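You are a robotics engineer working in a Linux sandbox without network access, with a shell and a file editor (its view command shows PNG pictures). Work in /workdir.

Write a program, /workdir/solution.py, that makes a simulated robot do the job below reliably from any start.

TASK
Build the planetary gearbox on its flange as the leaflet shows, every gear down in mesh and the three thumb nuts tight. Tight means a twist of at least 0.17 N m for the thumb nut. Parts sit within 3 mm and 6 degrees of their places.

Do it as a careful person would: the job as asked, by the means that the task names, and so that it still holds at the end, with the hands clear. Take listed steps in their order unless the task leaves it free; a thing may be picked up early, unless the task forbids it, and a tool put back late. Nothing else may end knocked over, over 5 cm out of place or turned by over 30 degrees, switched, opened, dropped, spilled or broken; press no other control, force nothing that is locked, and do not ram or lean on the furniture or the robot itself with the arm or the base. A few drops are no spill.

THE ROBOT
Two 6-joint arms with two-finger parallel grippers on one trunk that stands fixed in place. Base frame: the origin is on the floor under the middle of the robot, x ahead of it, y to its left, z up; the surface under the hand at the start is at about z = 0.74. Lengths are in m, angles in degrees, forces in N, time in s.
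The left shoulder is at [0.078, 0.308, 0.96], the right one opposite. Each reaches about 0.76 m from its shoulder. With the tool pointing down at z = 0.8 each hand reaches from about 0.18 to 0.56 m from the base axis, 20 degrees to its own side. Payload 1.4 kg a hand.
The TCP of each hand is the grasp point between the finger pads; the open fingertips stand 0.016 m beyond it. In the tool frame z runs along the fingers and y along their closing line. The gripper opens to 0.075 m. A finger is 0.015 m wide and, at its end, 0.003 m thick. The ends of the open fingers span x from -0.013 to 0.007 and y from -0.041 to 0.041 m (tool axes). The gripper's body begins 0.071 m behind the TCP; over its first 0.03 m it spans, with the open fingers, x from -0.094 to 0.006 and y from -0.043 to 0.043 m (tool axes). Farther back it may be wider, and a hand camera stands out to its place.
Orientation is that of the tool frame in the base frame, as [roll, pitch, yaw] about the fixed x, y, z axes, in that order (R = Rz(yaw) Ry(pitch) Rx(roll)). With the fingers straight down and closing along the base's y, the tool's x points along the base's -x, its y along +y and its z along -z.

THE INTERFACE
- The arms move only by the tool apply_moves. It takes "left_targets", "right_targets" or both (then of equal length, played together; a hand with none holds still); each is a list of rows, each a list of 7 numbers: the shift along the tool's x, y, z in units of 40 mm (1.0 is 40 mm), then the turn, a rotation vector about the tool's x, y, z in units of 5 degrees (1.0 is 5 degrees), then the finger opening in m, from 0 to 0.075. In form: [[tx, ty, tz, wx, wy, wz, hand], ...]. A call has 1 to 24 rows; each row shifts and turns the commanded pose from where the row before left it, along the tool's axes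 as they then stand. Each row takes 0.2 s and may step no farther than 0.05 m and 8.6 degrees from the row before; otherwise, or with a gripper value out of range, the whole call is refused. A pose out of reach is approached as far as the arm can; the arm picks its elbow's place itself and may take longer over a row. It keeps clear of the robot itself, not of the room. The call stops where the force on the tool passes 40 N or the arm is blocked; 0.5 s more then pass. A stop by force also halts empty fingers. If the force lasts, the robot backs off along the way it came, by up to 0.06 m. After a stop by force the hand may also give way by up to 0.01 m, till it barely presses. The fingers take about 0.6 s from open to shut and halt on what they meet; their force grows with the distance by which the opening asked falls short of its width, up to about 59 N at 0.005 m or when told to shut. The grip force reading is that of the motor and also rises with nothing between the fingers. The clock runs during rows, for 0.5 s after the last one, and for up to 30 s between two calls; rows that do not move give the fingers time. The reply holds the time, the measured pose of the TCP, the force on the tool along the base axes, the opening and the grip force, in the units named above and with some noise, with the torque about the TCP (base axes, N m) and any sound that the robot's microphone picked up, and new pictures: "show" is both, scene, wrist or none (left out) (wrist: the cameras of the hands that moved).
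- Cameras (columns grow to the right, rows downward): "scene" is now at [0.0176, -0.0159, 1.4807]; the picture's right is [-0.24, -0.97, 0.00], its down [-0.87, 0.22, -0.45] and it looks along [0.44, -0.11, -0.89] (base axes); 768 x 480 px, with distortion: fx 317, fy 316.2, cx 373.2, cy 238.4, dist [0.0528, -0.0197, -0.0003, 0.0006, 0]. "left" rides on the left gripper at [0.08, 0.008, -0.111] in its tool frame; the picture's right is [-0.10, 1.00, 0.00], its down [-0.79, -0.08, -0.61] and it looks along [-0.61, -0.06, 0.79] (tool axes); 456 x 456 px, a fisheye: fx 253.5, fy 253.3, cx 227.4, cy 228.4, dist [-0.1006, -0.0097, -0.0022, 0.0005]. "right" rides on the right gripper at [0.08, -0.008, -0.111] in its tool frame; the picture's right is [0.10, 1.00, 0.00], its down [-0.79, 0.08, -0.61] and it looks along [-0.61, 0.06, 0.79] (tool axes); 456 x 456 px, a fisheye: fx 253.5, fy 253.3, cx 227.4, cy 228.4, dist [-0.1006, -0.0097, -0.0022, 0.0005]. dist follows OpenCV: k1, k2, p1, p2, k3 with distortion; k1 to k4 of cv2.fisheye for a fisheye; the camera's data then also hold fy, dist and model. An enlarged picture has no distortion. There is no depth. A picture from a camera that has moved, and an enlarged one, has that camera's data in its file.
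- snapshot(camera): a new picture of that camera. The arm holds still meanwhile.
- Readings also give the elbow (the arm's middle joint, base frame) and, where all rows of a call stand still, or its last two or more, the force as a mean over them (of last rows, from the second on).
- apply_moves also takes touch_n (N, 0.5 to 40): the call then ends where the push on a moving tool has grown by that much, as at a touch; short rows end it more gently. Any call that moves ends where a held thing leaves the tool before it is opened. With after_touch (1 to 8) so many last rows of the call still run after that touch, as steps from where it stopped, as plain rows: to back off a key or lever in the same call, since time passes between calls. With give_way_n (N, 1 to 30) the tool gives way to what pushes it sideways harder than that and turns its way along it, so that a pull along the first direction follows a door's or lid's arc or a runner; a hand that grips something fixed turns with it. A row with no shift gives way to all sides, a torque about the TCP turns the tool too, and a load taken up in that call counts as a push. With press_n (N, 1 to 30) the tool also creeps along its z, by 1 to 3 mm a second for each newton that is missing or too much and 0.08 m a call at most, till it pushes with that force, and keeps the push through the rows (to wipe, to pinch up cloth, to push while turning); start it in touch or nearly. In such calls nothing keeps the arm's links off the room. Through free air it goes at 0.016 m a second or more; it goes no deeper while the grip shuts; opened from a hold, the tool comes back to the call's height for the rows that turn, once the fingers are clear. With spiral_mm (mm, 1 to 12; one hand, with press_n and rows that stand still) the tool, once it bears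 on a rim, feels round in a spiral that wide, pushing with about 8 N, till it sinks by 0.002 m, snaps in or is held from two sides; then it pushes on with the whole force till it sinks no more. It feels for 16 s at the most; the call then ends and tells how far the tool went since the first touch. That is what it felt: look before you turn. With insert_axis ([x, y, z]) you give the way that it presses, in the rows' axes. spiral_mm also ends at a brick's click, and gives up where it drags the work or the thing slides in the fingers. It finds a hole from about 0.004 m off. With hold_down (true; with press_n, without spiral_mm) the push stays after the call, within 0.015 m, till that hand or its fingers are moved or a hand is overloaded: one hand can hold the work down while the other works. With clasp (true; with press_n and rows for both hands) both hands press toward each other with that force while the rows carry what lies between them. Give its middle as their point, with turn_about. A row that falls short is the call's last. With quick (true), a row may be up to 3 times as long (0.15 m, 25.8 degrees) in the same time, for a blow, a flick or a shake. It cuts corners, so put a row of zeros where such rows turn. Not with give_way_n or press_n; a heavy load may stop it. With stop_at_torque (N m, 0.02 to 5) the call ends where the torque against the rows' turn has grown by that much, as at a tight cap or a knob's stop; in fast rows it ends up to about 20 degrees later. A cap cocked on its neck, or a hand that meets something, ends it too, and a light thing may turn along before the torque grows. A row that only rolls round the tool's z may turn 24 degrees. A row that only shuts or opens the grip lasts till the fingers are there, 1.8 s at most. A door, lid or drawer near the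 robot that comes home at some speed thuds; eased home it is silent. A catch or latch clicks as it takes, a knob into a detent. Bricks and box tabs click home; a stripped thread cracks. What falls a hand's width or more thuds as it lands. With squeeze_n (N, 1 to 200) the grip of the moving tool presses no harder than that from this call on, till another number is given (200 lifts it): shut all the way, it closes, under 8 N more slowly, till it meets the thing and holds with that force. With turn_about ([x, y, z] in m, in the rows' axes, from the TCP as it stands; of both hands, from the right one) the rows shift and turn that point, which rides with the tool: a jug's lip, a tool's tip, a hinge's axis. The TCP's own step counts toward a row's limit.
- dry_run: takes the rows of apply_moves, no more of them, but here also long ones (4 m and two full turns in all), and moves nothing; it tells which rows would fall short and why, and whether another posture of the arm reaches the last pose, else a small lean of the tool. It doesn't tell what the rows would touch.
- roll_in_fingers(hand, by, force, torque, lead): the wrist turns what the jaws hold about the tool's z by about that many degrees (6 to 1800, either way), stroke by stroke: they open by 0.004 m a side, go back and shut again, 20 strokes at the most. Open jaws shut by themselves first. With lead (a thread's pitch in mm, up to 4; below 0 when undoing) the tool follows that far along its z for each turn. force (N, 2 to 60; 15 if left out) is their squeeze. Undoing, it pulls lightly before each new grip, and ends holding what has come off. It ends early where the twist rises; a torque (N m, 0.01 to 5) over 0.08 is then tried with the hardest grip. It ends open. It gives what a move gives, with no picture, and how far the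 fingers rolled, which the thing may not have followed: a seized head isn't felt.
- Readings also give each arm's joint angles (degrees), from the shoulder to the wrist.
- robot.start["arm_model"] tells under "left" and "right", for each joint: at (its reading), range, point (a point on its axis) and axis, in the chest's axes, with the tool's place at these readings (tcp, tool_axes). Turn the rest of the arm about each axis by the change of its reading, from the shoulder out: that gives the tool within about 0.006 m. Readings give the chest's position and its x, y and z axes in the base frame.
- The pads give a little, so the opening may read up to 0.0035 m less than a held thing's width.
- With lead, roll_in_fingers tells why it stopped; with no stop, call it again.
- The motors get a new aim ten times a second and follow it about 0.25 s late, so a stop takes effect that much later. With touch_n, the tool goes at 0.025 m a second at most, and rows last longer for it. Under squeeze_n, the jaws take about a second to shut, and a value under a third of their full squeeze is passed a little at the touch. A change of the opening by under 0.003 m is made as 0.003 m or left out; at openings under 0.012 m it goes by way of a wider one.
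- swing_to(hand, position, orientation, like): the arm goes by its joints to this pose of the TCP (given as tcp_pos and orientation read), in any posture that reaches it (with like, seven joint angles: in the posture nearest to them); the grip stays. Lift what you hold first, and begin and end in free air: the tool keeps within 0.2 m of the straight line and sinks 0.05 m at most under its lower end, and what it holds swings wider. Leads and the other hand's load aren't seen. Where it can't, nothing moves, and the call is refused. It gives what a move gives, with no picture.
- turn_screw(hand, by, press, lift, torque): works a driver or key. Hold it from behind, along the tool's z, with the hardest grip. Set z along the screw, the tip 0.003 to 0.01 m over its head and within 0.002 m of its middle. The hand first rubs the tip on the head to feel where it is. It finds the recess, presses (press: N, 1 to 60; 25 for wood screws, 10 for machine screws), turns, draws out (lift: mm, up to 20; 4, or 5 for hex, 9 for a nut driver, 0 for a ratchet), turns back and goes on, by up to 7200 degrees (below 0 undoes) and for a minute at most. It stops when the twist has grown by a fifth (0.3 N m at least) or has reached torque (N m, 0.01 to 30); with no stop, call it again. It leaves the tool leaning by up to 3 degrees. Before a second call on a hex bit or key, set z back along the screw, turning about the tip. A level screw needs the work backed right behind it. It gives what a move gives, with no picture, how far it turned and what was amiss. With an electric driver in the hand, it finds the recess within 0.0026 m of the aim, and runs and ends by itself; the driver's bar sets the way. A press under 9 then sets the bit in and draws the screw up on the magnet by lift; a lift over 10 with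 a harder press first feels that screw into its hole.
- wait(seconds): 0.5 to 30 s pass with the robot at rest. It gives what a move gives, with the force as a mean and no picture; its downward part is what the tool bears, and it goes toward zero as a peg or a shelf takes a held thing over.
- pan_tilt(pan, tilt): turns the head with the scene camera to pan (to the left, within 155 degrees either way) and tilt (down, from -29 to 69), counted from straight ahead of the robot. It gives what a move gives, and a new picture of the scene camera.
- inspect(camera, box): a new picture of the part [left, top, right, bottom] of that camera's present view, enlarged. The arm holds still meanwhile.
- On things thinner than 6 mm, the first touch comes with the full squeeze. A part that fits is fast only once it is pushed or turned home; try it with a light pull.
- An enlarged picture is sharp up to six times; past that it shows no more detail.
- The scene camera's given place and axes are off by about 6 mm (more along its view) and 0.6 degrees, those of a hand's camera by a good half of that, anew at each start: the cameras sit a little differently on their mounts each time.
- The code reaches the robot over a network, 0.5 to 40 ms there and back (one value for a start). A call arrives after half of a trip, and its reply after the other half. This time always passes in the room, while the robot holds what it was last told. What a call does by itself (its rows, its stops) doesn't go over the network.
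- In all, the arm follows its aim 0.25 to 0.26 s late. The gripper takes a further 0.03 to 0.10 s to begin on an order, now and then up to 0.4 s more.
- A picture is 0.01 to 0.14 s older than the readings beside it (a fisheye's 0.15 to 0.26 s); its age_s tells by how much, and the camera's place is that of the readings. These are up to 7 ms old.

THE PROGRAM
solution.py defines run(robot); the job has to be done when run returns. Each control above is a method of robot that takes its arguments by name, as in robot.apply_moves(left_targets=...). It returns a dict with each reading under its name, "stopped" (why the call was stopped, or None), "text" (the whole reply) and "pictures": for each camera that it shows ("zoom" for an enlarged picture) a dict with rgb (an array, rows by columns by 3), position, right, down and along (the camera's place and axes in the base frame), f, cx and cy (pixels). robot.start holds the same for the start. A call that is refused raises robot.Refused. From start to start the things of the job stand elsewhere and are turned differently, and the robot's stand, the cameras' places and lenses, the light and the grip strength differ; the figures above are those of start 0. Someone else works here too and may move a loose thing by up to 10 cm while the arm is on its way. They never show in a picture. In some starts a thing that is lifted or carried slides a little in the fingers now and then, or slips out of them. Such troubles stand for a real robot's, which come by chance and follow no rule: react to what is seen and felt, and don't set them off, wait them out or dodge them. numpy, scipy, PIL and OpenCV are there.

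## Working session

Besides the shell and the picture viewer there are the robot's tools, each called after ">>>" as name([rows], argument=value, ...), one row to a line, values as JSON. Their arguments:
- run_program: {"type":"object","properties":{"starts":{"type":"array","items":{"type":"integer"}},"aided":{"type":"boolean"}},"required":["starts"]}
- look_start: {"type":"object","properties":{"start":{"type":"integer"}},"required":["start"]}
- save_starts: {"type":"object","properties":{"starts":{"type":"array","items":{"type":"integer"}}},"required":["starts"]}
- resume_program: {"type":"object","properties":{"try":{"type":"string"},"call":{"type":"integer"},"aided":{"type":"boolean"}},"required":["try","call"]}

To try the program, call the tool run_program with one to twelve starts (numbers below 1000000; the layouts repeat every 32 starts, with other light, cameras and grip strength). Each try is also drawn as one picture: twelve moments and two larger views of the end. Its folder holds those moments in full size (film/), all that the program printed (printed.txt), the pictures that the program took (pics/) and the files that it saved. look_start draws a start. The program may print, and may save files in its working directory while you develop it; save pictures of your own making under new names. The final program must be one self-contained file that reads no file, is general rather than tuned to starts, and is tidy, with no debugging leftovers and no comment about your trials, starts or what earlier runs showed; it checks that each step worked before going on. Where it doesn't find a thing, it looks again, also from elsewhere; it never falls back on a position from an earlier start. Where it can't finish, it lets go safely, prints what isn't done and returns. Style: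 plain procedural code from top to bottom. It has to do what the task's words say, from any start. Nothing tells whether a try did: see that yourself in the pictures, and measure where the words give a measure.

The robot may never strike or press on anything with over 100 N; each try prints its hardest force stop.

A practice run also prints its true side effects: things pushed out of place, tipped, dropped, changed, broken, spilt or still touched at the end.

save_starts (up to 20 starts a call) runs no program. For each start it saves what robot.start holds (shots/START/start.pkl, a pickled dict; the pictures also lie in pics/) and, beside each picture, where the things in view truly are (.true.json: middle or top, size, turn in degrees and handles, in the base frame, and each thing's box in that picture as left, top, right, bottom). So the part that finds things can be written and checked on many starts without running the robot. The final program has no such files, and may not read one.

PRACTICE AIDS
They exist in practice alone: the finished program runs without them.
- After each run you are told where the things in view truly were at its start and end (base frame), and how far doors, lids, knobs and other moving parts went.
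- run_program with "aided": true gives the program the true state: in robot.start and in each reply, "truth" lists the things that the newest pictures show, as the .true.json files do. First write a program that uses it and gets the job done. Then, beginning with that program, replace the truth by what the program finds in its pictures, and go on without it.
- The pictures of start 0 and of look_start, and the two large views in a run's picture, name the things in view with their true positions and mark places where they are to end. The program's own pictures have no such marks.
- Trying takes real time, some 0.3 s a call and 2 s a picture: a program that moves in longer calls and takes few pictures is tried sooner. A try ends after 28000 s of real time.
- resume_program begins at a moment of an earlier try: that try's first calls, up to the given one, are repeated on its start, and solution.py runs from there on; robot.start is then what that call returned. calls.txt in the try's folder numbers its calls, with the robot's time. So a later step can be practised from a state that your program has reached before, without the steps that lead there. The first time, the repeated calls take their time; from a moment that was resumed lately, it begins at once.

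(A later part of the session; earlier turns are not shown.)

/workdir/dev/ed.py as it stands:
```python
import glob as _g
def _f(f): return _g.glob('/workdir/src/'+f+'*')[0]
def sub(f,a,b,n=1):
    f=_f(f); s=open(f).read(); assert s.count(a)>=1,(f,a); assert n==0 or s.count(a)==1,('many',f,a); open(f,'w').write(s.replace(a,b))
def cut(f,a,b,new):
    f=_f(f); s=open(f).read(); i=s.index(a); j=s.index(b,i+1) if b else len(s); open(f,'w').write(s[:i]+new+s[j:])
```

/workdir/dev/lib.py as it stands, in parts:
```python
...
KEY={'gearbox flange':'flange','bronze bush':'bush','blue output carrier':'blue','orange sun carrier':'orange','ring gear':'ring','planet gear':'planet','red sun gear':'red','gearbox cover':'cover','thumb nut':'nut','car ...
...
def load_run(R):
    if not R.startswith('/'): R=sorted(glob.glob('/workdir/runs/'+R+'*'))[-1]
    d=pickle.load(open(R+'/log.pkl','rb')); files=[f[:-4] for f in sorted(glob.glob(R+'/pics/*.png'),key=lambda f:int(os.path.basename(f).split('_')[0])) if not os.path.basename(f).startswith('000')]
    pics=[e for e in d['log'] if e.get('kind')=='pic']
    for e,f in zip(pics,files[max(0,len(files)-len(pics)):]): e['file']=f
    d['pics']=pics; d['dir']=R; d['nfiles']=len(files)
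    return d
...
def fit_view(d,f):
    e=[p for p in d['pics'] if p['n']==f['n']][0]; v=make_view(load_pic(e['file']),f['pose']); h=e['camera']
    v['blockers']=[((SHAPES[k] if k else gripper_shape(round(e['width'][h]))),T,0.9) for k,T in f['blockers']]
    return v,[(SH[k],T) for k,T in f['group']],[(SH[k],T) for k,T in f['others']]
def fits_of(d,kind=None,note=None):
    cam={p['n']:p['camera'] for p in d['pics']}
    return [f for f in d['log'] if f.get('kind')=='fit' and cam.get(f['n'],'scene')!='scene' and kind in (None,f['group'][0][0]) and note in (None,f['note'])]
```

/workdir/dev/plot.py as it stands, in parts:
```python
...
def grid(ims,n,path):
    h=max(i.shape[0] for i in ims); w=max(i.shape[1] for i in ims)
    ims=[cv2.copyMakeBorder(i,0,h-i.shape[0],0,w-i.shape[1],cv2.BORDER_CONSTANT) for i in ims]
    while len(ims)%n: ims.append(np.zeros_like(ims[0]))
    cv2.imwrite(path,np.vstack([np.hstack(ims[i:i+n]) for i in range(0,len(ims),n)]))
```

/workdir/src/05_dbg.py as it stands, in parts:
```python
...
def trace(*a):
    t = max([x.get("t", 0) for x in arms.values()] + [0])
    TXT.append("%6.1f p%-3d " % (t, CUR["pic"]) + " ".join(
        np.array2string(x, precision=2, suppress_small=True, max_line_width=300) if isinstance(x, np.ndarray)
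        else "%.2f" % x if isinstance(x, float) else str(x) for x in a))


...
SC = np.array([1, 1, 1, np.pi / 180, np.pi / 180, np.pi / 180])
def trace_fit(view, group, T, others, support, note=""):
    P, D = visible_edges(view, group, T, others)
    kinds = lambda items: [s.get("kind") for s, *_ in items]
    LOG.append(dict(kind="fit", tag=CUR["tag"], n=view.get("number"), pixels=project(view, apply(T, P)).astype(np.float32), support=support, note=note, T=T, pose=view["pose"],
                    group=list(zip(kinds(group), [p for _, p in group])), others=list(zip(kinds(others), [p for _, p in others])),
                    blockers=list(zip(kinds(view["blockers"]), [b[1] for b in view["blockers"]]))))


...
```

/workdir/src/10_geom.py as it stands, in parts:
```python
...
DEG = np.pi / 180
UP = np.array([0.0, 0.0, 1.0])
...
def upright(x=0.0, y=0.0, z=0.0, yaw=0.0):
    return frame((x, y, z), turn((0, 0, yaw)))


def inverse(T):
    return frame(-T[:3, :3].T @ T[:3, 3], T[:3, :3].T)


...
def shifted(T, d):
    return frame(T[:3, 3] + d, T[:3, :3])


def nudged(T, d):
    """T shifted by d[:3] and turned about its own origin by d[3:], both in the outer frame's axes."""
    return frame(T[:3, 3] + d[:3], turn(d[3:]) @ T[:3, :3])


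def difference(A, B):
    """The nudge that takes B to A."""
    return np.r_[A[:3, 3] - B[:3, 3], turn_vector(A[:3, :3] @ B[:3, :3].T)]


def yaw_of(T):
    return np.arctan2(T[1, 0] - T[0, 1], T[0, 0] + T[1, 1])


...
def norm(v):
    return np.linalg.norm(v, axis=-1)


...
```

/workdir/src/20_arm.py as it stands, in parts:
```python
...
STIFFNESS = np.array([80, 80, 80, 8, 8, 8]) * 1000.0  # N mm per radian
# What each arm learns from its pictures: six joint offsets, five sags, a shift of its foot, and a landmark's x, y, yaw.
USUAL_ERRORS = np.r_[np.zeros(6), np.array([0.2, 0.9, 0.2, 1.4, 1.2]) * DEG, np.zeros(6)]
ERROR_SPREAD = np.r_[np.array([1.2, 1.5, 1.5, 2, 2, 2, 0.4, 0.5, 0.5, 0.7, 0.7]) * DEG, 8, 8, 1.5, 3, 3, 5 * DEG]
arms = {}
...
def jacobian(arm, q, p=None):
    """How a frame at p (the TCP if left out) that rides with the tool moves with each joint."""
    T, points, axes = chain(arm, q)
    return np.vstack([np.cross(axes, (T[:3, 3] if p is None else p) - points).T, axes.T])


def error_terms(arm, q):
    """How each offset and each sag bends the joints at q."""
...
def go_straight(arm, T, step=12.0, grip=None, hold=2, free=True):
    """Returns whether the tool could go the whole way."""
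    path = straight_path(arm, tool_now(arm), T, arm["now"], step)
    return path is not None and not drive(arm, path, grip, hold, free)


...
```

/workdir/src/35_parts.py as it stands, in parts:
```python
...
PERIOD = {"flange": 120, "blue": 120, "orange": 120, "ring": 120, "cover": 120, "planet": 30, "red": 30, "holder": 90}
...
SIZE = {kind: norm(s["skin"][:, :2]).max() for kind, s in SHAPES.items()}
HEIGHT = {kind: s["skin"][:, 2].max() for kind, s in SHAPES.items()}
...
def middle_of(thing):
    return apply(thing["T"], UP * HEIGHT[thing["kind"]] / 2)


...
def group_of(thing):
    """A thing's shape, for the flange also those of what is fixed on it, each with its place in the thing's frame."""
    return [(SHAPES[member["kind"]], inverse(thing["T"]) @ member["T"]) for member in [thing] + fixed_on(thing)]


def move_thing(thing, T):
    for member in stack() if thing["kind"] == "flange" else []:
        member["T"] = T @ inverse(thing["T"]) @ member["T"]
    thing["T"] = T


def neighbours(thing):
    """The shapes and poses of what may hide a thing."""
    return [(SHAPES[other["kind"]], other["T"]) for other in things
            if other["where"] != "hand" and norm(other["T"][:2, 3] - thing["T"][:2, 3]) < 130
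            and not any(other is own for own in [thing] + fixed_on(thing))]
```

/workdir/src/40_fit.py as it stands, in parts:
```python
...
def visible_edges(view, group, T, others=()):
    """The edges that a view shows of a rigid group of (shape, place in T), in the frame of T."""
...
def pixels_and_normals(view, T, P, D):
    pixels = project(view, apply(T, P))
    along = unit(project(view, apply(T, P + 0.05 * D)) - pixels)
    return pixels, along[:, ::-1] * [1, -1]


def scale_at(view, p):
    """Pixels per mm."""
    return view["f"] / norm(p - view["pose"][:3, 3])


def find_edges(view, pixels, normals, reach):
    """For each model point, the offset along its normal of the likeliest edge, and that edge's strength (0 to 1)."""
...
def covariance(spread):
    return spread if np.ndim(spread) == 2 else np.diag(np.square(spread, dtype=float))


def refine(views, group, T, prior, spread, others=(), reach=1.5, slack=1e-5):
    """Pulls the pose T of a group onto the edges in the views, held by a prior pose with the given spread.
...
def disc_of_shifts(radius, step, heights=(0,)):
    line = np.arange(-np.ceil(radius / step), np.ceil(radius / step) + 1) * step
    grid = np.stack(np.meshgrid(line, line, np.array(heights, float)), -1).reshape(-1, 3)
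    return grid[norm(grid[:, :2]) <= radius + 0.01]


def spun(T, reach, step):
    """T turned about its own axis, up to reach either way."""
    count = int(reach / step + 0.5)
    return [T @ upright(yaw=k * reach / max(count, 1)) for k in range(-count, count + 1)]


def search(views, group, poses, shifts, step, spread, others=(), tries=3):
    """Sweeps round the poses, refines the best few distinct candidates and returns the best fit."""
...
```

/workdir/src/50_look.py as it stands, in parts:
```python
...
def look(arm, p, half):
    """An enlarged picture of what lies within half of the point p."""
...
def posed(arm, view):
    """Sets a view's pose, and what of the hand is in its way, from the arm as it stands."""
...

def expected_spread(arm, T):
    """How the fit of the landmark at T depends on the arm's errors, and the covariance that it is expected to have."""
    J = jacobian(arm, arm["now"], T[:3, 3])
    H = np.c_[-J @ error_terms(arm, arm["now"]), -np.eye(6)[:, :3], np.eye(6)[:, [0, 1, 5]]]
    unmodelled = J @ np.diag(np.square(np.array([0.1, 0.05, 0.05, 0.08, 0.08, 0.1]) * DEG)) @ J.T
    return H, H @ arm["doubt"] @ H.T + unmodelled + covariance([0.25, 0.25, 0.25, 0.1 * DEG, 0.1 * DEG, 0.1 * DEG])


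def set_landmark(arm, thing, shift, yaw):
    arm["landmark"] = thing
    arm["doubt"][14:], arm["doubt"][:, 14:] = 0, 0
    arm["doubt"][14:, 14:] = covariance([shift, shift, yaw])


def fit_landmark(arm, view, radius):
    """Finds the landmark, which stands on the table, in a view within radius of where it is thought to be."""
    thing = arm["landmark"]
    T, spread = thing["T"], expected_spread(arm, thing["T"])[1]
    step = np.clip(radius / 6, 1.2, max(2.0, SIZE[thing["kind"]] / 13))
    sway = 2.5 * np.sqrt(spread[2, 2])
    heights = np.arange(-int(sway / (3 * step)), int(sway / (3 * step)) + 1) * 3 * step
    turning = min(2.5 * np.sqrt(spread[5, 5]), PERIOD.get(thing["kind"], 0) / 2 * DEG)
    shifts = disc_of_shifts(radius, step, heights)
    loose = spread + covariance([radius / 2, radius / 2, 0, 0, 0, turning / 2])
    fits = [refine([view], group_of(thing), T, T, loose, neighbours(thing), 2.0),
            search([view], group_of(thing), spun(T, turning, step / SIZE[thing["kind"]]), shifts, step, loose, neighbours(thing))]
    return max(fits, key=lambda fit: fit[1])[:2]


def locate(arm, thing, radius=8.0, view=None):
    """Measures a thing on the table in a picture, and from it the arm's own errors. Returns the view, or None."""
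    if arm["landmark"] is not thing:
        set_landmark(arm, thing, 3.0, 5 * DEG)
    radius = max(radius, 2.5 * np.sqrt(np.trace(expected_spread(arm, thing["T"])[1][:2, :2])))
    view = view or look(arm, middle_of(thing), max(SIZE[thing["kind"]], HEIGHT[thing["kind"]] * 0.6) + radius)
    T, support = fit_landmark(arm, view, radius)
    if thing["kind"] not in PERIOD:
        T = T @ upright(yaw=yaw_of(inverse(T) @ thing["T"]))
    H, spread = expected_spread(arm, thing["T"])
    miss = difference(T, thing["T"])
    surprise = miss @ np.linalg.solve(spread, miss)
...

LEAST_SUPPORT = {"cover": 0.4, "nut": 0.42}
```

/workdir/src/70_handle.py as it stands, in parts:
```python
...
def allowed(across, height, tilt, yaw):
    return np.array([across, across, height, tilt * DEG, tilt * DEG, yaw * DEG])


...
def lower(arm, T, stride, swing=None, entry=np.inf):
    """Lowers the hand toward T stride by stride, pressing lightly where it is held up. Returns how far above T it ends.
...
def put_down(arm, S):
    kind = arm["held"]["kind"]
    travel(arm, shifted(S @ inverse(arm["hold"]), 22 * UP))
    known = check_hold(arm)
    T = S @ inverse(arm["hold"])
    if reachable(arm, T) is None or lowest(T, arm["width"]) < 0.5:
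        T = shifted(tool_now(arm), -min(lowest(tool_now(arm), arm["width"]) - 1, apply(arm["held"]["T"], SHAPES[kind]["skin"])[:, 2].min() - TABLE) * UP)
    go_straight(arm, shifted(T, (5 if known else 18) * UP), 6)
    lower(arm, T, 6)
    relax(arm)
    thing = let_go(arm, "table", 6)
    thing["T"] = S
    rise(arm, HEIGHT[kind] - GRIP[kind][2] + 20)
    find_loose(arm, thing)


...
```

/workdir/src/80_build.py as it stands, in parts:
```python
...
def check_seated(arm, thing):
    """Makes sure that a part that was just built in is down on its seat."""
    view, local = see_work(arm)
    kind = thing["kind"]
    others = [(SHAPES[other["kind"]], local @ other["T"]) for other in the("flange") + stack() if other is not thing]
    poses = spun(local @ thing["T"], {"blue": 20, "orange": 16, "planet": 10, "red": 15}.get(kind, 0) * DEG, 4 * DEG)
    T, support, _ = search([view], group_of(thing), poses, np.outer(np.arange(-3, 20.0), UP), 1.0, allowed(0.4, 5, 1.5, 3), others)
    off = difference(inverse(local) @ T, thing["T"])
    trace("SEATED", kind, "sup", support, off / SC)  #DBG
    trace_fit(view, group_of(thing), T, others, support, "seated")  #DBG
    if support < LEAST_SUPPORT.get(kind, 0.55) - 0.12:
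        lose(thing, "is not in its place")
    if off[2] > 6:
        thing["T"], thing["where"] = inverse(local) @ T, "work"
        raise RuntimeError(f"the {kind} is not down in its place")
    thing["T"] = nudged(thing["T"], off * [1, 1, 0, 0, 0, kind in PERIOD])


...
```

```bash
cd /workdir && python3 - <<'E'
exec(open('dev/ed.py').read())
sub('20','''# What each arm learns from its pictures: six joint offsets, five sags, a shift of its foot, and a landmark's x, y, yaw.
USUAL_ERRORS = np.r_[np.zeros(6), np.array([0.2, 0.9, 0.2, 1.4, 1.2]) * DEG, np.zeros(6)]
ERROR_SPREAD = np.r_[np.array([1.2, 1.5, 1.5, 2, 2, 2, 0.4, 0.5, 0.5, 0.7, 0.7]) * DEG, 8, 8, 1.5, 3, 3, 5 * DEG]''',
'''# What each arm learns from its pictures: six joint offsets, five sags, a shift of its foot, and how the landmark that it looks at is off.
USUAL_ERRORS = np.r_[np.zeros(6), np.array([0.2, 0.9, 0.2, 1.4, 1.2]) * DEG, np.zeros(9)]
ERROR_SPREAD = np.r_[np.array([1.2, 1.5, 1.5, 2, 2, 2, 0.4, 0.5, 0.5, 0.7, 0.7]) * DEG, 8, 8, 1.5, 3, 3, 2.5, np.array([0.25, 0.25, 5]) * DEG]''')
cut('50','def expected_spread','LEAST_SUPPORT =','''def expected_spread(arm, T):
    """How the fit of the landmark at T depends on the arm's errors, and the covariance that it is expected to have."""
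    J = jacobian(arm, arm["now"], T[:3, 3])
    H = np.c_[-J @ error_terms(arm, arm["now"]), -np.eye(6)[:, :3], np.eye(6)]
    unmodelled = J @ np.diag(np.square(np.array([0.1, 0.05, 0.05, 0.08, 0.08, 0.1]) * DEG)) @ J.T
    return H, H @ arm["doubt"] @ H.T + unmodelled + covariance([0.25, 0.25, 0.25, 0.1 * DEG, 0.1 * DEG, 0.1 * DEG])


def set_landmark(arm, thing, shift, yaw):
    arm["landmark"] = thing
    arm["errors"][14:], arm["doubt"][14:], arm["doubt"][:, 14:] = 0, 0, 0
    arm["doubt"][14:, 14:] = covariance([shift, shift, *ERROR_SPREAD[16:19], yaw])


def landmark_pose(arm):
    """Where the arm expects its landmark: the table's height and slope, as the arm finds them, differ from place to place."""
    return nudged(arm["landmark"]["T"], arm["errors"][14:])


def fit_landmark(arm, view, radius):
    """Finds the landmark, which stands on the table, in a view within radius of where it is thought to be."""
    thing, T = arm["landmark"], landmark_pose(arm)
    spread = expected_spread(arm, T)[1]
    step = np.clip(radius / 6, 1.2, max(2.0, SIZE[thing["kind"]] / 13))
    layer = max(4.0, 3 * step)
    layers = int(2.5 * np.sqrt(spread[2, 2]) / layer)
    turning = min(2.5 * np.sqrt(spread[5, 5]), PERIOD.get(thing["kind"], 0) / 2 * DEG)
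    shifts = disc_of_shifts(radius, step, np.arange(-layers, layers + 1) * layer)
    loose = spread + covariance([radius / 2, radius / 2, 0, 0, 0, turning / 2])
    fits = [refine([view], group_of(thing), T, T, loose, neighbours(thing), 2.0),
            search([view], group_of(thing), spun(T, turning, step / SIZE[thing["kind"]]), shifts, step, loose, neighbours(thing))]
    T, support, _ = max(fits, key=lambda fit: fit[1])
    return refine([view], group_of(thing), T, landmark_pose(arm), loose, neighbours(thing), 1.0)[:2]


def locate(arm, thing, radius=8.0, view=None):
    """Measures a thing on the table in a picture, and from it the arm's own errors. Returns the view, or None."""
    if arm["landmark"] is not thing:
        set_landmark(arm, thing, 3.0, 5 * DEG)
    radius = max(radius, 2.5 * np.sqrt(np.trace(expected_spread(arm, thing["T"])[1][:2, :2])))
    view = view or look(arm, middle_of(thing), max(SIZE[thing["kind"]], HEIGHT[thing["kind"]] * 0.6) + radius)
    T, support = fit_landmark(arm, view, radius)
    if thing["kind"] not in PERIOD:
        T = T @ upright(yaw=yaw_of(inverse(T) @ thing["T"]))
    H, spread = expected_spread(arm, thing["T"])
    miss = difference(T, landmark_pose(arm))
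    surprise = miss @ np.linalg.solve(spread, miss)
    trace("locate", arm["hand"], thing["kind"], "sup", support, "miss", miss / SC, "surprise", float(surprise), "radius", float(radius))  #DBG
    trace_fit(view, group_of(thing), T, neighbours(thing), support)  #DBG
    if support < LEAST_SUPPORT.get(thing["kind"], 0.55):
        return None
    flat = np.array([1, 1, 0, 0, 0, 1])
    if surprise > 30:
        move_thing(thing, nudged(thing["T"], miss * flat))
        set_landmark(arm, thing, 10.0, 10 * DEG)
        H, spread = expected_spread(arm, thing["T"])
    T, support, after = refine([view], group_of(thing), T, landmark_pose(arm), spread, neighbours(thing), 0.8, 0.1 / SIZE[thing["kind"]])
    gain = arm["doubt"] @ H.T @ np.linalg.inv(spread)
    arm["errors"] += gain @ difference(T, landmark_pose(arm))
    arm["doubt"] += covariance(0.01 * ERROR_SPREAD) - gain @ (spread - after) @ gain.T
    move_thing(thing, nudged(thing["T"], arm["errors"][14:] * flat))
    arm["errors"][14:] *= 1 - flat
    before = view["pose"]
    view["seen at"] = posed(arm, view)["pose"] @ inverse(before) @ T
    trace("   left", difference(view["seen at"], thing["T"]) / SC, "T", thing["T"][:2, 3], yaw_of(thing["T"]) / DEG)  #DBG
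    return view


''')
sub('70','''    go_straight(arm, shifted(T, (5 if known else 18) * UP), 6)
    lower(arm, T, 6)
''','''    go_straight(arm, shifted(T, (9 if known else 18) * UP), 6)
    lower(arm, shifted(T, -10 * UP), 6)
''')
sub('80','''np.outer(np.arange(-3, 20.0), UP), 1.0, allowed(0.4, 5, 1.5, 3), others)''','''disc_of_shifts(2.5, 1.2, np.arange(-3, 20.0, 1.5)), 1.2, allowed(1, 5, 1.5, 3), others)''')
E
cat dev/multi.py | head -30; cat dev/fits.py | head -30; cat dev/plot.py | head -40
```

```text
# usage: multi.py ncols size RUN:n RUN:n ... [-p] -> /tmp/p.png
import sys; sys.path.insert(0,'/workdir/dev')
exec(open('/workdir/dev/lib.py').read())
ncols=int(sys.argv[1]); size=int(sys.argv[2]); plain='-p' in sys.argv; ims=[]; cache={}
for a in sys.argv[3:]:
    if a=='-p': continue
    r,n=a.split(':'); r=r if 'start' in r else r.replace('/','_start'); n=int(n)
    d=cache.setdefault(r,None) or load_run(r); cache[r]=d
    e={e['n']:e for e in d['pics']}[n]; im=cv2.imread(e['file']+'.png'); k=size/max(im.shape[:2])
    im=cv2.resize(im,None,fx=k,fy=k,interpolation=cv2.INTER_AREA if k<1 else cv2.INTER_CUBIC); t=a.split('/')[-1]
    im=np.pad(im,((0,size-im.shape[0]),(0,size-im.shape[1]),(0,0)))
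    for j,f in enumerate([f for f in d['log'] if f.get('kind')=='fit' and f['n']==n]):
        t+=' %.2f'%f['support']
        if not plain:
            for u in f['pixels']: cv2.circle(im,(int(((u[0]+.5)*k-.5)*8),int(((u[1]+.5)*k-.5)*8)),5,[(0,255,0),(255,0,255),(255,255,0),(0,0,255)][j%4],-1,cv2.LINE_AA,3)
    cv2.putText(im,t[:30],(4,14),0,.5,(0,0,0),3); cv2.putText(im,t[:30],(4,14),0,.5,(255,255,255),1); ims.append(im)
grid(ims,ncols,'/tmp/p.png')
# usage: fits.py RUN ncols size n1 n2 ... (picture numbers; a-b ranges) -> /tmp/p.png with fit overlays
import sys; sys.path.insert(0,'/workdir/dev')
exec(open('/workdir/dev/lib.py').read())
d=load_run(sys.argv[1]); ncols=int(sys.argv[2]); size=int(sys.argv[3]); ns=[]; plain='-p' in sys.argv
for a in sys.argv[4:]:
    if a=='-p': continue
    ns+= list(range(int(a.split('-')[0]),int(a.split('-')[1])+1)) if '-' in a else [int(a)]
pics={e['n']:e for e in d['pics']}; ims=[]
for n in ns:
    e=pics[n]; im=cv2.imread(e['file']+'.png'); k=size/im.shape[1]
    im=cv2.resize(im,None,fx=k,fy=k,interpolation=cv2.INTER_AREA if k<1 else cv2.INTER_CUBIC); t=str(n)
    for j,f in enumerate([f for f in d['log'] if f.get('kind')=='fit' and f['n']==n]):
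        t+=' %.2f'%f['support']
        if not plain:
            for u in f['pixels']: cv2.circle(im,(int(((u[0]+.5)*k-.5)*8),int(((u[1]+.5)*k-.5)*8)),5,[(0,255,0),(255,0,255),(255,255,0),(0,0,255)][j%4],-1,cv2.LINE_AA,3)
    cv2.putText(im,t[:30],(4,14),0,.5,(0,0,0),3); cv2.putText(im,t[:30],(4,14),0,.5,(255,255,255),1); ims.append(im)
grid(ims,ncols,'/tmp/p.png')
import numpy as np, cv2
COL=[(200,0,0),(0,0,220),(0,150,0),(200,0,200),(0,160,200),(100,100,0),(0,0,0)]
def panel(series,title='',w=420,h=300,line=True):
    im=np.full((h,w,3),255,np.uint8)
    X=np.concatenate([s[0] for s in series]);Y=np.concatenate([s[1] for s in series])
    x0,x1,y0,y1=X.min(),X.max(),Y.min(),Y.max()
    x1+=1e-9;y1+=1e-9
    f=lambda x,y:(int(45+(x-x0)/(x1-x0)*(w-55)),int(h-22-(y-y0)/(y1-y0)*(h-45)))
    def ticks(a,b):
        st=10**np.floor(np.log10((b-a)/2.5)); st*= 5 if (b-a)/st>15 else 2 if (b-a)/st>8 else 1
        return np.arange(np.ceil(a/st)*st,b,st)
    for t in ticks(x0,x1): cv2.line(im,f(t,y0),f(t,y1),(225,225,225)); cv2.putText(im,f'{t:.3g}',(f(t,y0)[0]-8,h-6),0,.35,(0,0,0))
    for t in ticks(y0,y1): cv2.line(im,f(x0,t),f(x1,t),(225,225,225)); cv2.putText(im,f'{t:.3g}',(2,f(x0,t)[1]+4),0,.35,(0,0,0))
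    for k,s in enumerate(series):
        P=[f(a,b) for a,b in zip(s[0],s[1])]
        for i,p in enumerate(P):
            cv2.circle(im,p,2,COL[k%7],-1)
            if i and line: cv2.line(im,P[i-1],p,COL[k%7],1,cv2.LINE_AA)
    cv2.putText(im,title,(50,14),0,.45,(0,0,0))
    return im
def grid(ims,n,path):
    h=max(i.shape[0] for i in ims); w=max(i.shape[1] for i in ims)
    ims=[cv2.copyMakeBorder(i,0,h-i.shape[0],0,w-i.shape[1],cv2.BORDER_CONSTANT) for i in ims]
    while len(ims)%n: ims.append(np.zeros_like(ims[0]))
    cv2.imwrite(path,np.vstack([np.hstack(ims[i:i+n]) for i in range(0,len(ims),n)]))
```

```bash
cd /workdir && cat > dev/t_locate.py <<'E'
import sys; sys.path.insert(0,'/workdir/dev')
exec(open('/workdir/dev/lib.py').read())
kind=sys.argv[1]; ims=[]
rng=np.random.default_rng(int(sys.argv[2]))
for s in rng.permutation(12)[:4]:
    d=load_run('023_start%d'%s if s!=1 else '/workdir/runs/023_start1')
    F=[f for f in fits_of(d,kind,'') if f['support']>0.4]
    if not F: continue
    f=F[rng.integers(len(F))]
    v,g,o=fit_view(d,f)
    T,sup,_=refine([v],g,f['T'],f['T'],allowed(5,6,1,10),o,2.0)
    T,sup,_=refine([v],g,T,T,allowed(5,6,1,10),o,1.0)
    P,D=visible_edges(v,g,T,o); px,nn=pixels_and_normals(v,T,P,D); miss,st=find_edges(v,px,nn,2.0)
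    q=np.minimum(2*st,1)*np.exp(-.5*(miss/.9)**2)
    c=(px.min(0)+px.max(0))/2; w=(px.max(0)-px.min(0)).max()*.62; k=400/(2*w)
    im=cv2.warpAffine(v['image'][:,:,::-1].clip(0,255).astype(np.uint8),np.array([[k,0,(w-c[0])*k],[0,k,(w-c[1])*k]]),(400,400),flags=cv2.INTER_CUBIC)
    im2=im.copy()
    for u,a in zip((px-c+w)*k,q): cv2.circle(im2,(int(u[0]*8),int(u[1]*8)),12,(0,int(255*a),int(255*(1-a))),-1,cv2.LINE_AA,3)
    cv2.putText(im2,'%d %.2f->%.2f px/mm %.1f'%(s,f['support'],sup,scale_at(v,T[:3,3])),(4,14),0,.5,(255,255,255),1)
    ims+=[im,im2]
grid(ims,4,'/tmp/p.png')
E
python3 dev/t_locate.py planet 0
```

```text
(no output)
```

View /tmp/p.png

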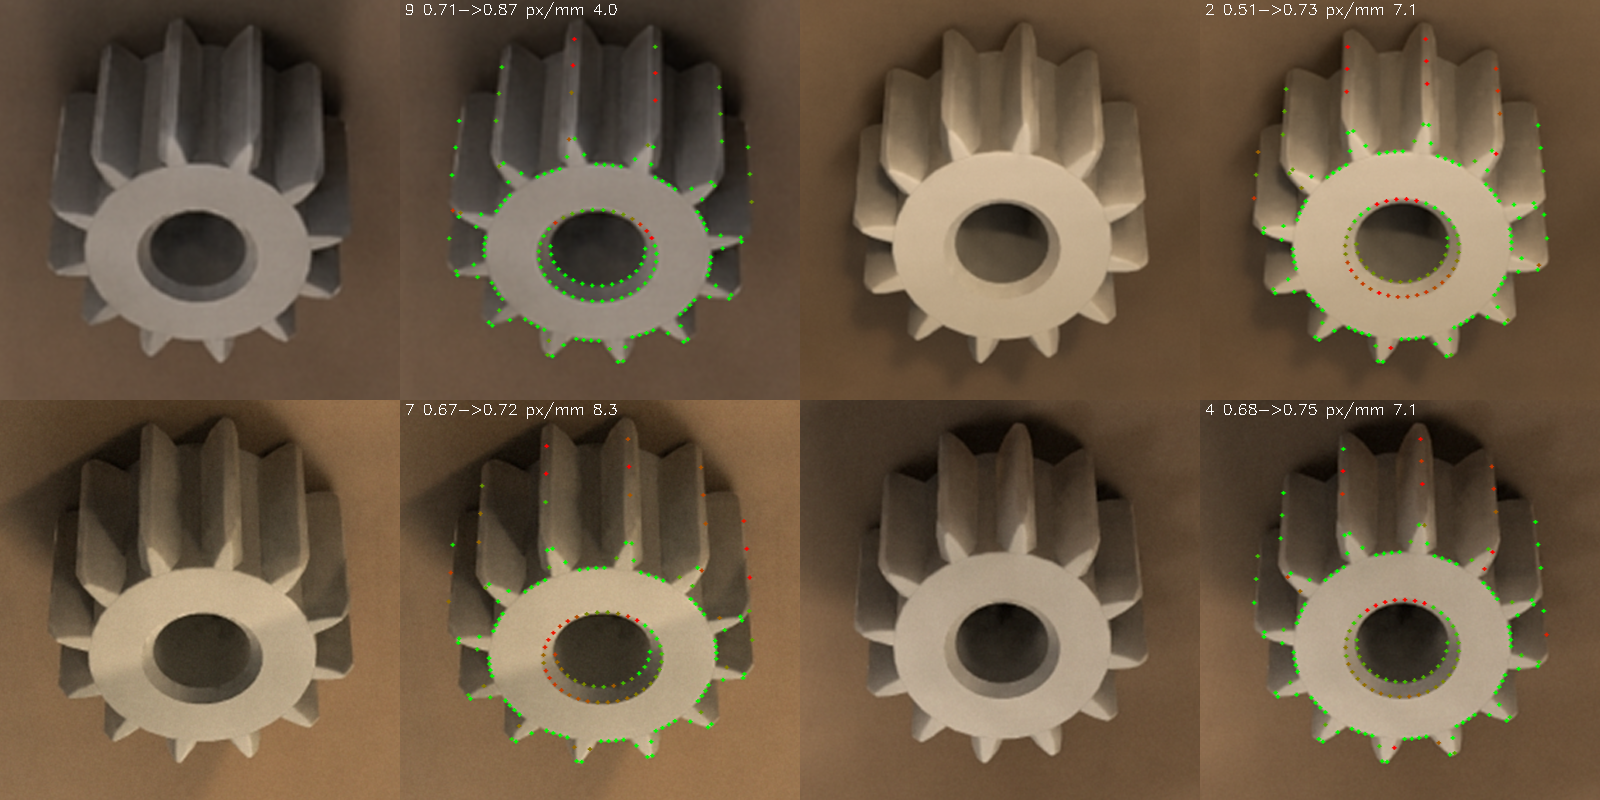

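```bash
cd /workdir && python3 dev/t_locate.py nut 3; python3 -c "
import cv2,glob
f=sorted(glob.glob('/workdir/runs/023_start5/pics/*.png'))
print(set((x.split('_')[-1],cv2.imread(x).shape) for x in f[:60]))"
```

```text
{('zoom.png', (480, 768, 3)), ('right.png', (456, 456, 3)), ('left.png', (456, 456, 3)), ('zoom.png', (456, 456, 3)), ('scene.png', (480, 768, 3))}
```

View /tmp/p.png

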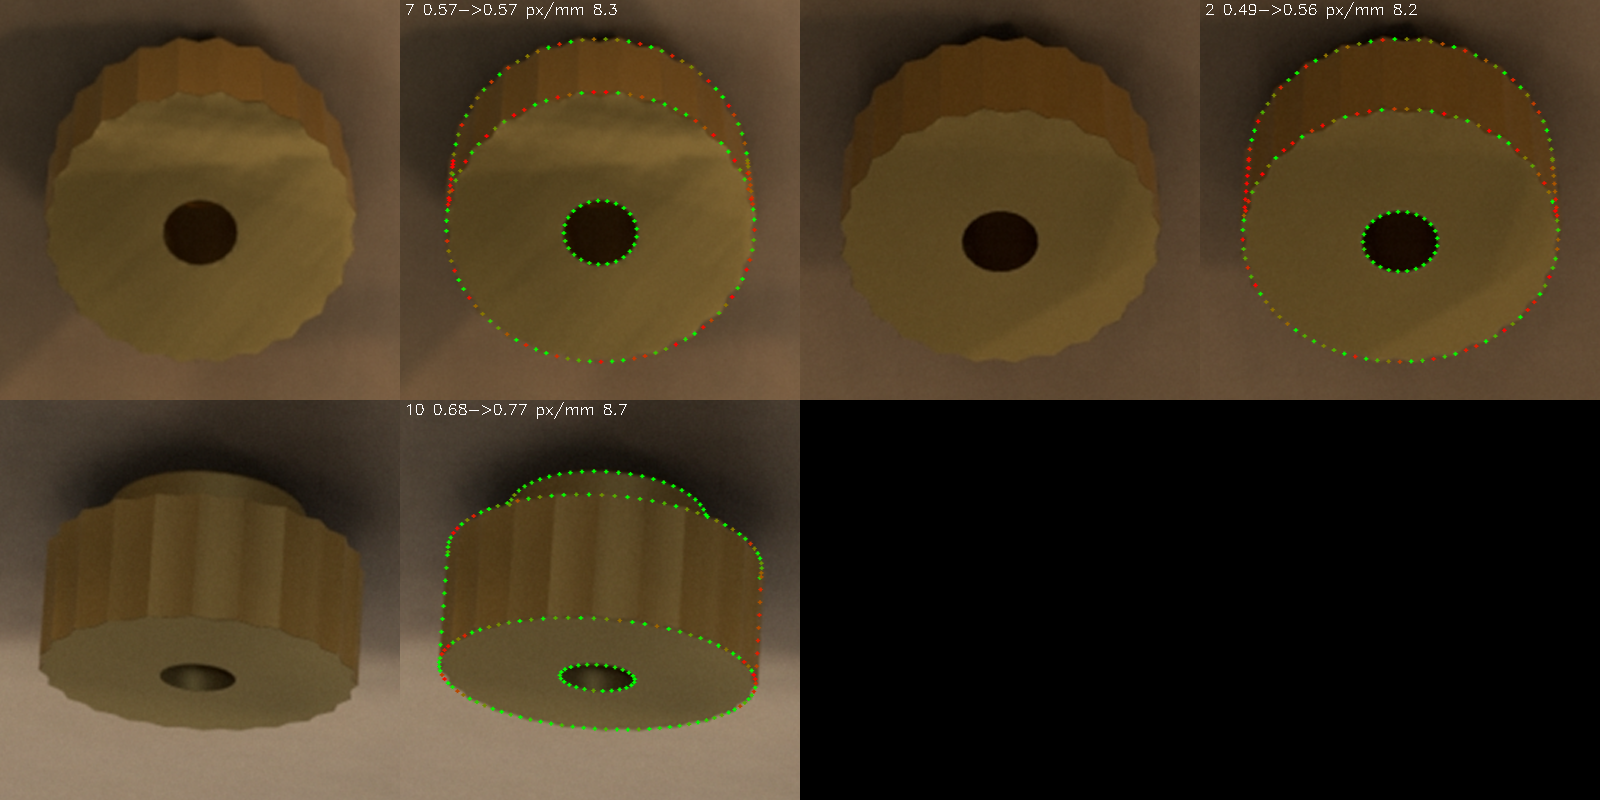

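```bash
cd /workdir && python3 dev/t_locate.py cover 5
```

```text
(no output)
```

View /tmp/p.png

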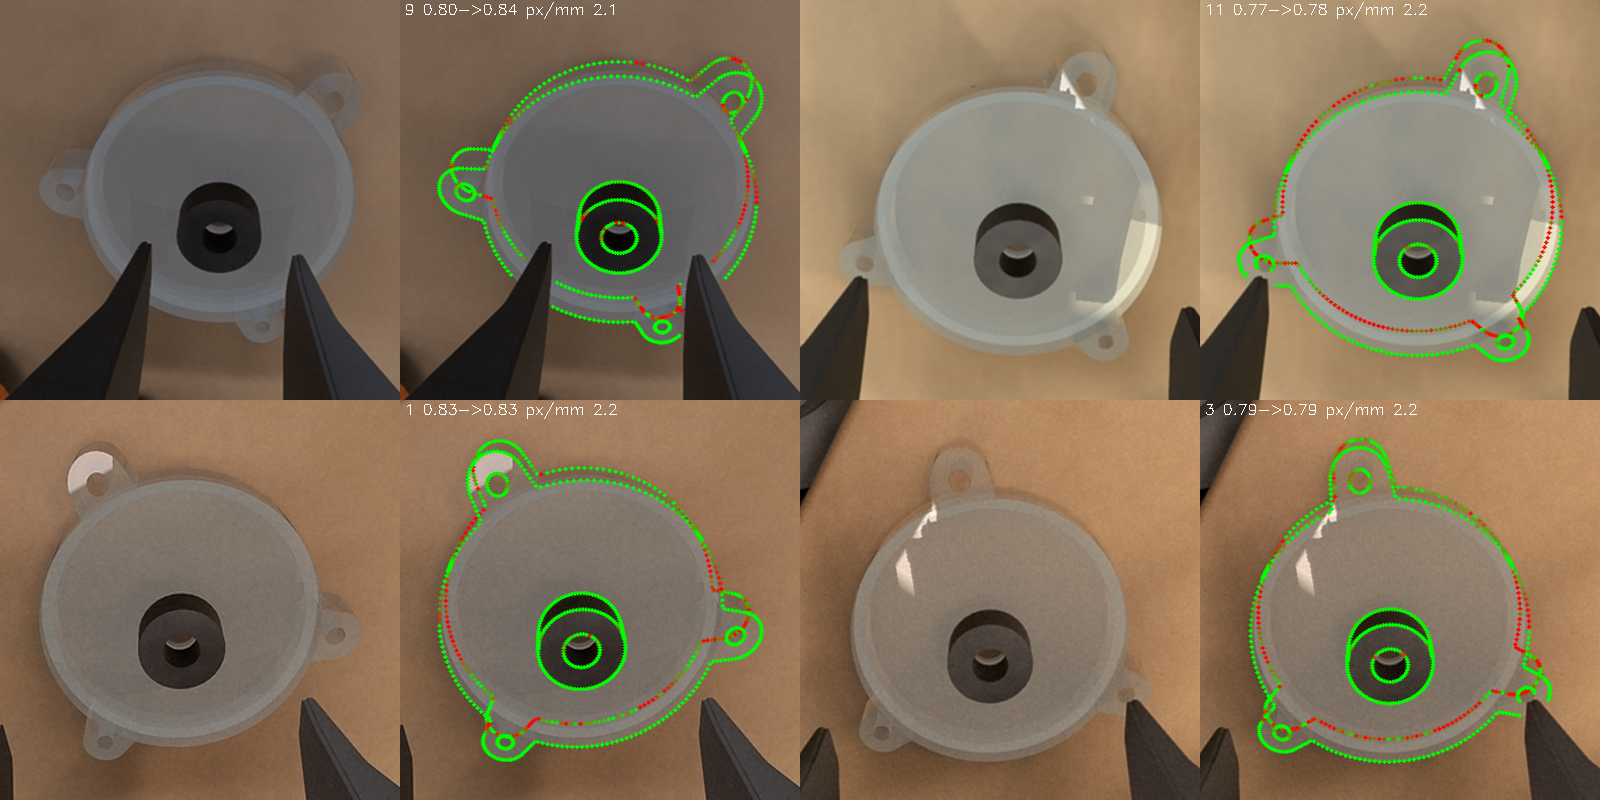

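```bash
cd /workdir && cat > dev/moved.py <<'E'
import sys,re; sys.path.insert(0,'/workdir/dev')
exec(open('/workdir/dev/lib.py').read())
for R in sorted(glob.glob('/workdir/runs/%s_start*'%sys.argv[1]),key=lambda r:int(r.split('start')[1])):
    lines=open(R+'/log.txt').read().splitlines(); d=None
    for i,l in enumerate(lines):
        m=re.search(r'p(\d+) +SETBACK the (\w+) is not where',l)
        if m:
            d=d or load_run(R); n=int(m[1]); k=m[2]
            F=[f for f in d['log'] if f.get('kind')=='fit' and f['n'] in (n-1,n) and f['group'][0][0]==k]
            p={e['n']:e for e in d['pics']}
            near=lambda e,q:sorted([(int(norm(np.array(t['centre'][:2])*1000-q)),t['tilt']) for t in e['truth'] or [] if KEY.get(t['name'])==k])[:1]
            print(os.path.basename(R),n,k,[(round(f['support'],2),f['T'][:2,3].round(),near(p[f['n']],f['T'][:2,3])) for f in F])
E
python3 dev/moved.py 023
```

```text
023_start0 25 cover [(0.19, array([404., -43.]), [(99, 0)]), (0.26, array([402., -28.]), [(86, 0)])]
023_start1 134 planet [(0.11, array([ 540., -162.]), [(66, 0)]), (0.13, array([ 499., -183.]), [(89, 0)])]
023_start2 57 ring [(0.19, array([532., 195.]), [(53, 0)]), (0.28, array([502., 209.]), [(21, 0)])]
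023_start3 162 planet [(0.42, array([429.,  94.]), [(36, 0)]), (0.27, array([435., 105.]), [(47, 0)])]
023_start4 68 planet [(0.5, array([334., -92.]), [(8, 0)]), (0.55, array([334., -92.]), [(8, 0)])]
023_start4 95 orange [(0.19, array([ 493., -262.]), [(67, 0)]), (0.25, array([ 459., -260.]), [(33, 0)])]
023_start7 25 cover [(0.2, array([ 397., -131.]), [(49, 0)]), (0.24, array([ 420., -110.]), [(80, 0)])]
023_start9 54 bush [(0.38, array([407., 289.]), [(20, 0)]), (0.47, array([407., 290.]), [(20, 0)])]
023_start9 126 planet [(0.38, array([421., 121.]), [(10, 0)]), (0.51, array([421., 121.]), [(10, 0)])]
```

```bash
cd /workdir && cat > dev/drift.py <<'E'
import sys,re; sys.path.insert(0,'/workdir/dev')
exec(open('/workdir/dev/lib.py').read())
for R in sorted(glob.glob('/workdir/runs/%s_start*'%sys.argv[1]),key=lambda r:int(r.split('start')[1])):
    d=load_run(R); p={e['n']:e for e in d['pics']}; out={'left':[],'right':[],'scene':[]}
    for f in d['log']:
        if f.get('kind')=='fit' and f['note']=='' and f['support']>0.62 and f['n'] in p and abs(f['T'][2,3]-740)<10:
            e=p[f['n']]; c=[np.array(t['centre'][:2])*1000-f['T'][:2,3] for t in e['truth'] or [] if KEY.get(t['name'])==f['group'][0][0]]
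            if c and f['group'][0][0]!='flange': out[e['camera']].append(min(c,key=norm))
    print(os.path.basename(R),*['%s n%d med %s max %.0f |'%(h,len(x),np.median(x,0).round(),np.percentile(norm(np.array(x)),95)) for h,x in out.items() if x])
E
python3 dev/drift.py 023
```

```text
023_start0 left n13 med [-2. 13.] max 19 | right n39 med [ 1. 12.] max 15 | scene n59 med [ 1. 14.] max 170 |
023_start1 left n47 med [ 5. 15.] max 20 | right n19 med [ 4. 16.] max 21 | scene n40 med [ 4. 17.] max 200 |
023_start2 left n32 med [-2. -2.] max 12 | right n14 med [-1. -2.] max 6 | scene n30 med [-1. -2.] max 89 |
023_start3 left n27 med [2. 1.] max 8 | right n14 med [1. 1.] max 5 | scene n44 med [2. 2.] max 344 |
023_start4 left n25 med [6. 2.] max 9 | right n23 med [7. 2.] max 13 | scene n44 med [7. 2.] max 278 |
023_start5 left n30 med [ 3. -8.] max 17 | right n27 med [ 3. -8.] max 12 | scene n16 med [ 4. -9.] max 37 |
023_start6 left n31 med [7. 3.] max 13 | right n21 med [10.  2.] max 19 | scene n57 med [10.  3.] max 265 |
023_start7 left n10 med [3. 0.] max 6 | right n42 med [3. 2.] max 6 | scene n47 med [3. 3.] max 150 |
023_start8 left n41 med [-2. -1.] max 5 | right n6 med [-5. -0.] max 10 | scene n40 med [-7. -1.] max 125 |
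023_start9 left n14 med [-1. -6.] max 18 | right n58 med [-4. -7.] max 11 | scene n48 med [-4. -9.] max 140 |
023_start10 left n13 med [ 3. -2.] max 8 | right n54 med [ 2. -2.] max 11 | scene n37 med [ 2. -2.] max 207 |
023_start11 left n17 med [11.  8.] max 19 | right n32 med [11.  8.] max 17 | scene n40 med [10. 11.] max 69 |
```

```bash
cd /workdir && grep -B32 -A3 'force on the tool' runs/023_start1/log.txt | cut -c1-170 | grep -v '   left'; echo; grep -B4 'fell short' runs/023_start3/log.txt runs/023_start9/log.txt | cut -c1-190
```

```text
 197.9 p31     pull [-12.62   2.65  -0.64  -0.     0.48  -0.26] lead [ 0.08 -1.37  2.08  3.44  0.04 -0.15]
 199.1 p31     pull [-4.15 -0.59 -0.6   0.04  0.34 -0.3 ] lead [ 0.21 -1.08  1.61  3.96 -0.12 -0.25]
 200.2 p31     pull [-2.03 -1.   -0.69  0.29  0.49 -0.37] lead [ 0.45 -0.95  1.37  4.64 -0.1  -0.41]
 200.2 p32  drawn 0.85 [513.55  93.15 740.52] tilt 0.53
 201.6 p32     pull [-33.03   7.31  -0.69   0.19   0.21  -0.45] lead [ 0.68 -1.16  1.83  4.66 -0.12 -0.66]
 202.7 p32     pull [-24.91   4.25  -0.74   0.04  -0.02  -0.28] lead [ 0.86 -1.09  1.93  4.49 -0.13 -0.77]
 203.9 p32     pull [-16.32   2.27  -0.9    0.06   0.14  -0.06] lead [ 0.93 -0.9   1.82  4.57 -0.12 -0.76]
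 205.0 p32     pull [-9.94  0.48 -0.7  -0.07  0.32  0.04] lead [ 1.08 -1.02  2.13  4.64 -0.2  -0.5 ]
 206.2 p32     pull [ 1.21  0.81 -0.96 -0.13  0.17  0.64] lead [ 0.82 -0.55  1.6   4.79 -0.18 -0.08]
 206.2 p33  drawn 0.85 [478.99 111.9  740.79] tilt 0.47
 207.5 p33     pull [-32.62   4.32  -0.8   -0.05   0.27   0.65] lead [ 0.83 -0.64  1.92  4.78 -0.01  0.58]
 208.7 p33     pull [-25.48   2.79  -0.85   0.04   0.39  -0.05] lead [ 0.94 -0.58  1.94  5.07 -0.09  0.68]
 209.8 p33     pull [-18.06   1.73  -0.9    0.1    0.49  -0.17] lead [ 0.99 -0.43  1.79  5.58 -0.24  0.62]
 211.0 p33     pull [-10.91   0.9   -1.04  -0.04   0.4   -0.37] lead [ 0.96 -0.37  1.88  5.78 -0.61  0.37]
 212.1 p33     pull [-3.65 -0.25 -0.98 -0.06  0.21 -0.22] lead [ 1.06 -0.35  2.11  5.7  -0.79  0.32]
 212.1 p34  drawn 0.81 [445.4  125.47 740.77] tilt 0.33
 213.5 p34     pull [-28.12  -6.22  -1.07  -0.02   0.27  -0.09] lead [ 1.44 -0.15  2.05  5.79 -0.76  0.64]
 214.6 p34     pull [-21.56  -4.93  -1.15  -0.19   0.41  -0.58] lead [ 1.47 -0.1   2.24  5.85 -1.34  0.32]
 215.8 p34     pull [-13.7   -4.36  -0.99  -0.19   0.48  -0.33] lead [ 1.54  0.2   1.96  6.17 -1.8   0.26]
 216.9 p34     pull [-6.86 -3.93 -1.05 -0.35  0.38 -0.01] lead [ 1.81  0.39  1.95  6.17 -2.11  0.72]
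 218.1 p34     pull [-1.68 -3.17 -1.14 -0.41  0.11 -0.08] lead [ 2.25  0.57  2.12  5.74 -2.3   1.23]
 218.1 p35  drawn 0.79 [411.35 144.92 741.06] tilt 0.34
 219.4 p35     pull [  0.24 -23.81  -1.4   -1.46   0.52  -1.11] lead [ 2.47  1.48  1.31  5.39 -4.08  1.16]
 220.6 p35     pull [  1.49 -23.44  -1.44  -1.83   0.4   -1.28] lead [ 2.62  2.34  0.68  4.58 -6.2   0.98]
 221.8 p35     pull [  2.11 -23.48  -1.48  -1.94   0.15  -1.24] lead [ 2.87  3.12  0.33  3.32 -8.23  0.91]
 222.9 p35     pull [  2.72 -23.27  -1.43  -2.01  -0.15  -1.16] lead [  3.12   3.76   0.27   1.59 -10.15   0.86]
 224.1 p35     pull [  3.02 -23.42  -1.26  -2.01  -0.47  -1.17] lead [  3.51   4.27   0.49  -0.56 -11.87   0.86]
 225.2 p35     pull [  3.38 -23.65  -1.14  -2.12  -0.73  -0.94] lead [  3.94   4.67   0.95  -3.09 -13.43   1.09]
 226.4 p35     pull [  3.8  -23.88  -0.99  -2.04  -0.86  -0.99] lead [  4.43   5.03   1.44  -5.7  -14.88   1.26]
 227.5 p35     pull [  3.94 -24.02  -0.25  -1.93  -0.63  -0.69] lead [  4.93   5.35   1.64  -7.71 -16.2    1.72]
 228.7 p35     pull [  4.71 -24.3    1.67  -1.93  -0.74  -0.57] lead [  5.02   5.36   1.67  -9.34 -17.42   2.27]
 229.9 p35     pull [  4.98 -24.01   2.04  -1.72  -0.5   -0.5 ] lead [  4.97   5.36   1.47 -10.4  -18.56   2.82]
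 230.7 p35  STOP/SOUND left stopped in row 1 (left hand): the force on the tool passed its limit at 41 N (the readings are from after the stop); the commanded pose is now
 231.4 p35  SETBACK the flange would not slide ['run', 'do_next_piece', 'prepare_work_spot', 'draw_flange', 'pull_to']
 238.8 p35     travel left 135 0 spare 9.54 rows 20 [161.33 517.41 960.  ]
 245.1 p42  survey cover 0 [0.81]

runs/023_start3/log.txt- 795.8 p130 survey holder 0 [0.85]
runs/023_start3/log.txt- 795.8 p130 SURVEY True missing {} lying []
runs/023_start3/log.txt- 795.8 p130 CHECKPOINT 588 built 10
runs/023_start3/log.txt- 799.8 p130    travel right 0 0 spare 20.75 rows 17 [ 566.85 -198.65  808.24]
runs/023_start3/log.txt: 805.2 p130 STOP fell short [-0.01  2.56 -3.5   0.6   0.64  0.53]
--
runs/023_start9/log.txt- 745.5 p124    travel right 0 0 spare 2.00 rows 4 [417.5  116.03 785.24]
runs/023_start9/log.txt- 748.6 p125 locate right planet sup 0.38 miss [-0.33  1.07  0.1   0.01 -0.01  0.06] surprise 0.72 radius 8.00
runs/023_start9/log.txt- 748.6 p126 locate right planet sup 0.51 miss [-0.44  1.07  0.26  0.03 -0.02  0.09] surprise 0.81 radius 35.00
runs/023_start9/log.txt- 748.6 p126 SETBACK the planet is not where it was ['run', 'do_next_piece', 'build_next', 'take', 'close_on', 'find_loose', 'lose']
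runs/023_start9/log.txt: 752.3 p126 STOP fell short [ 0.04  2.72 -4.73  2.74 -0.    0.05]
```

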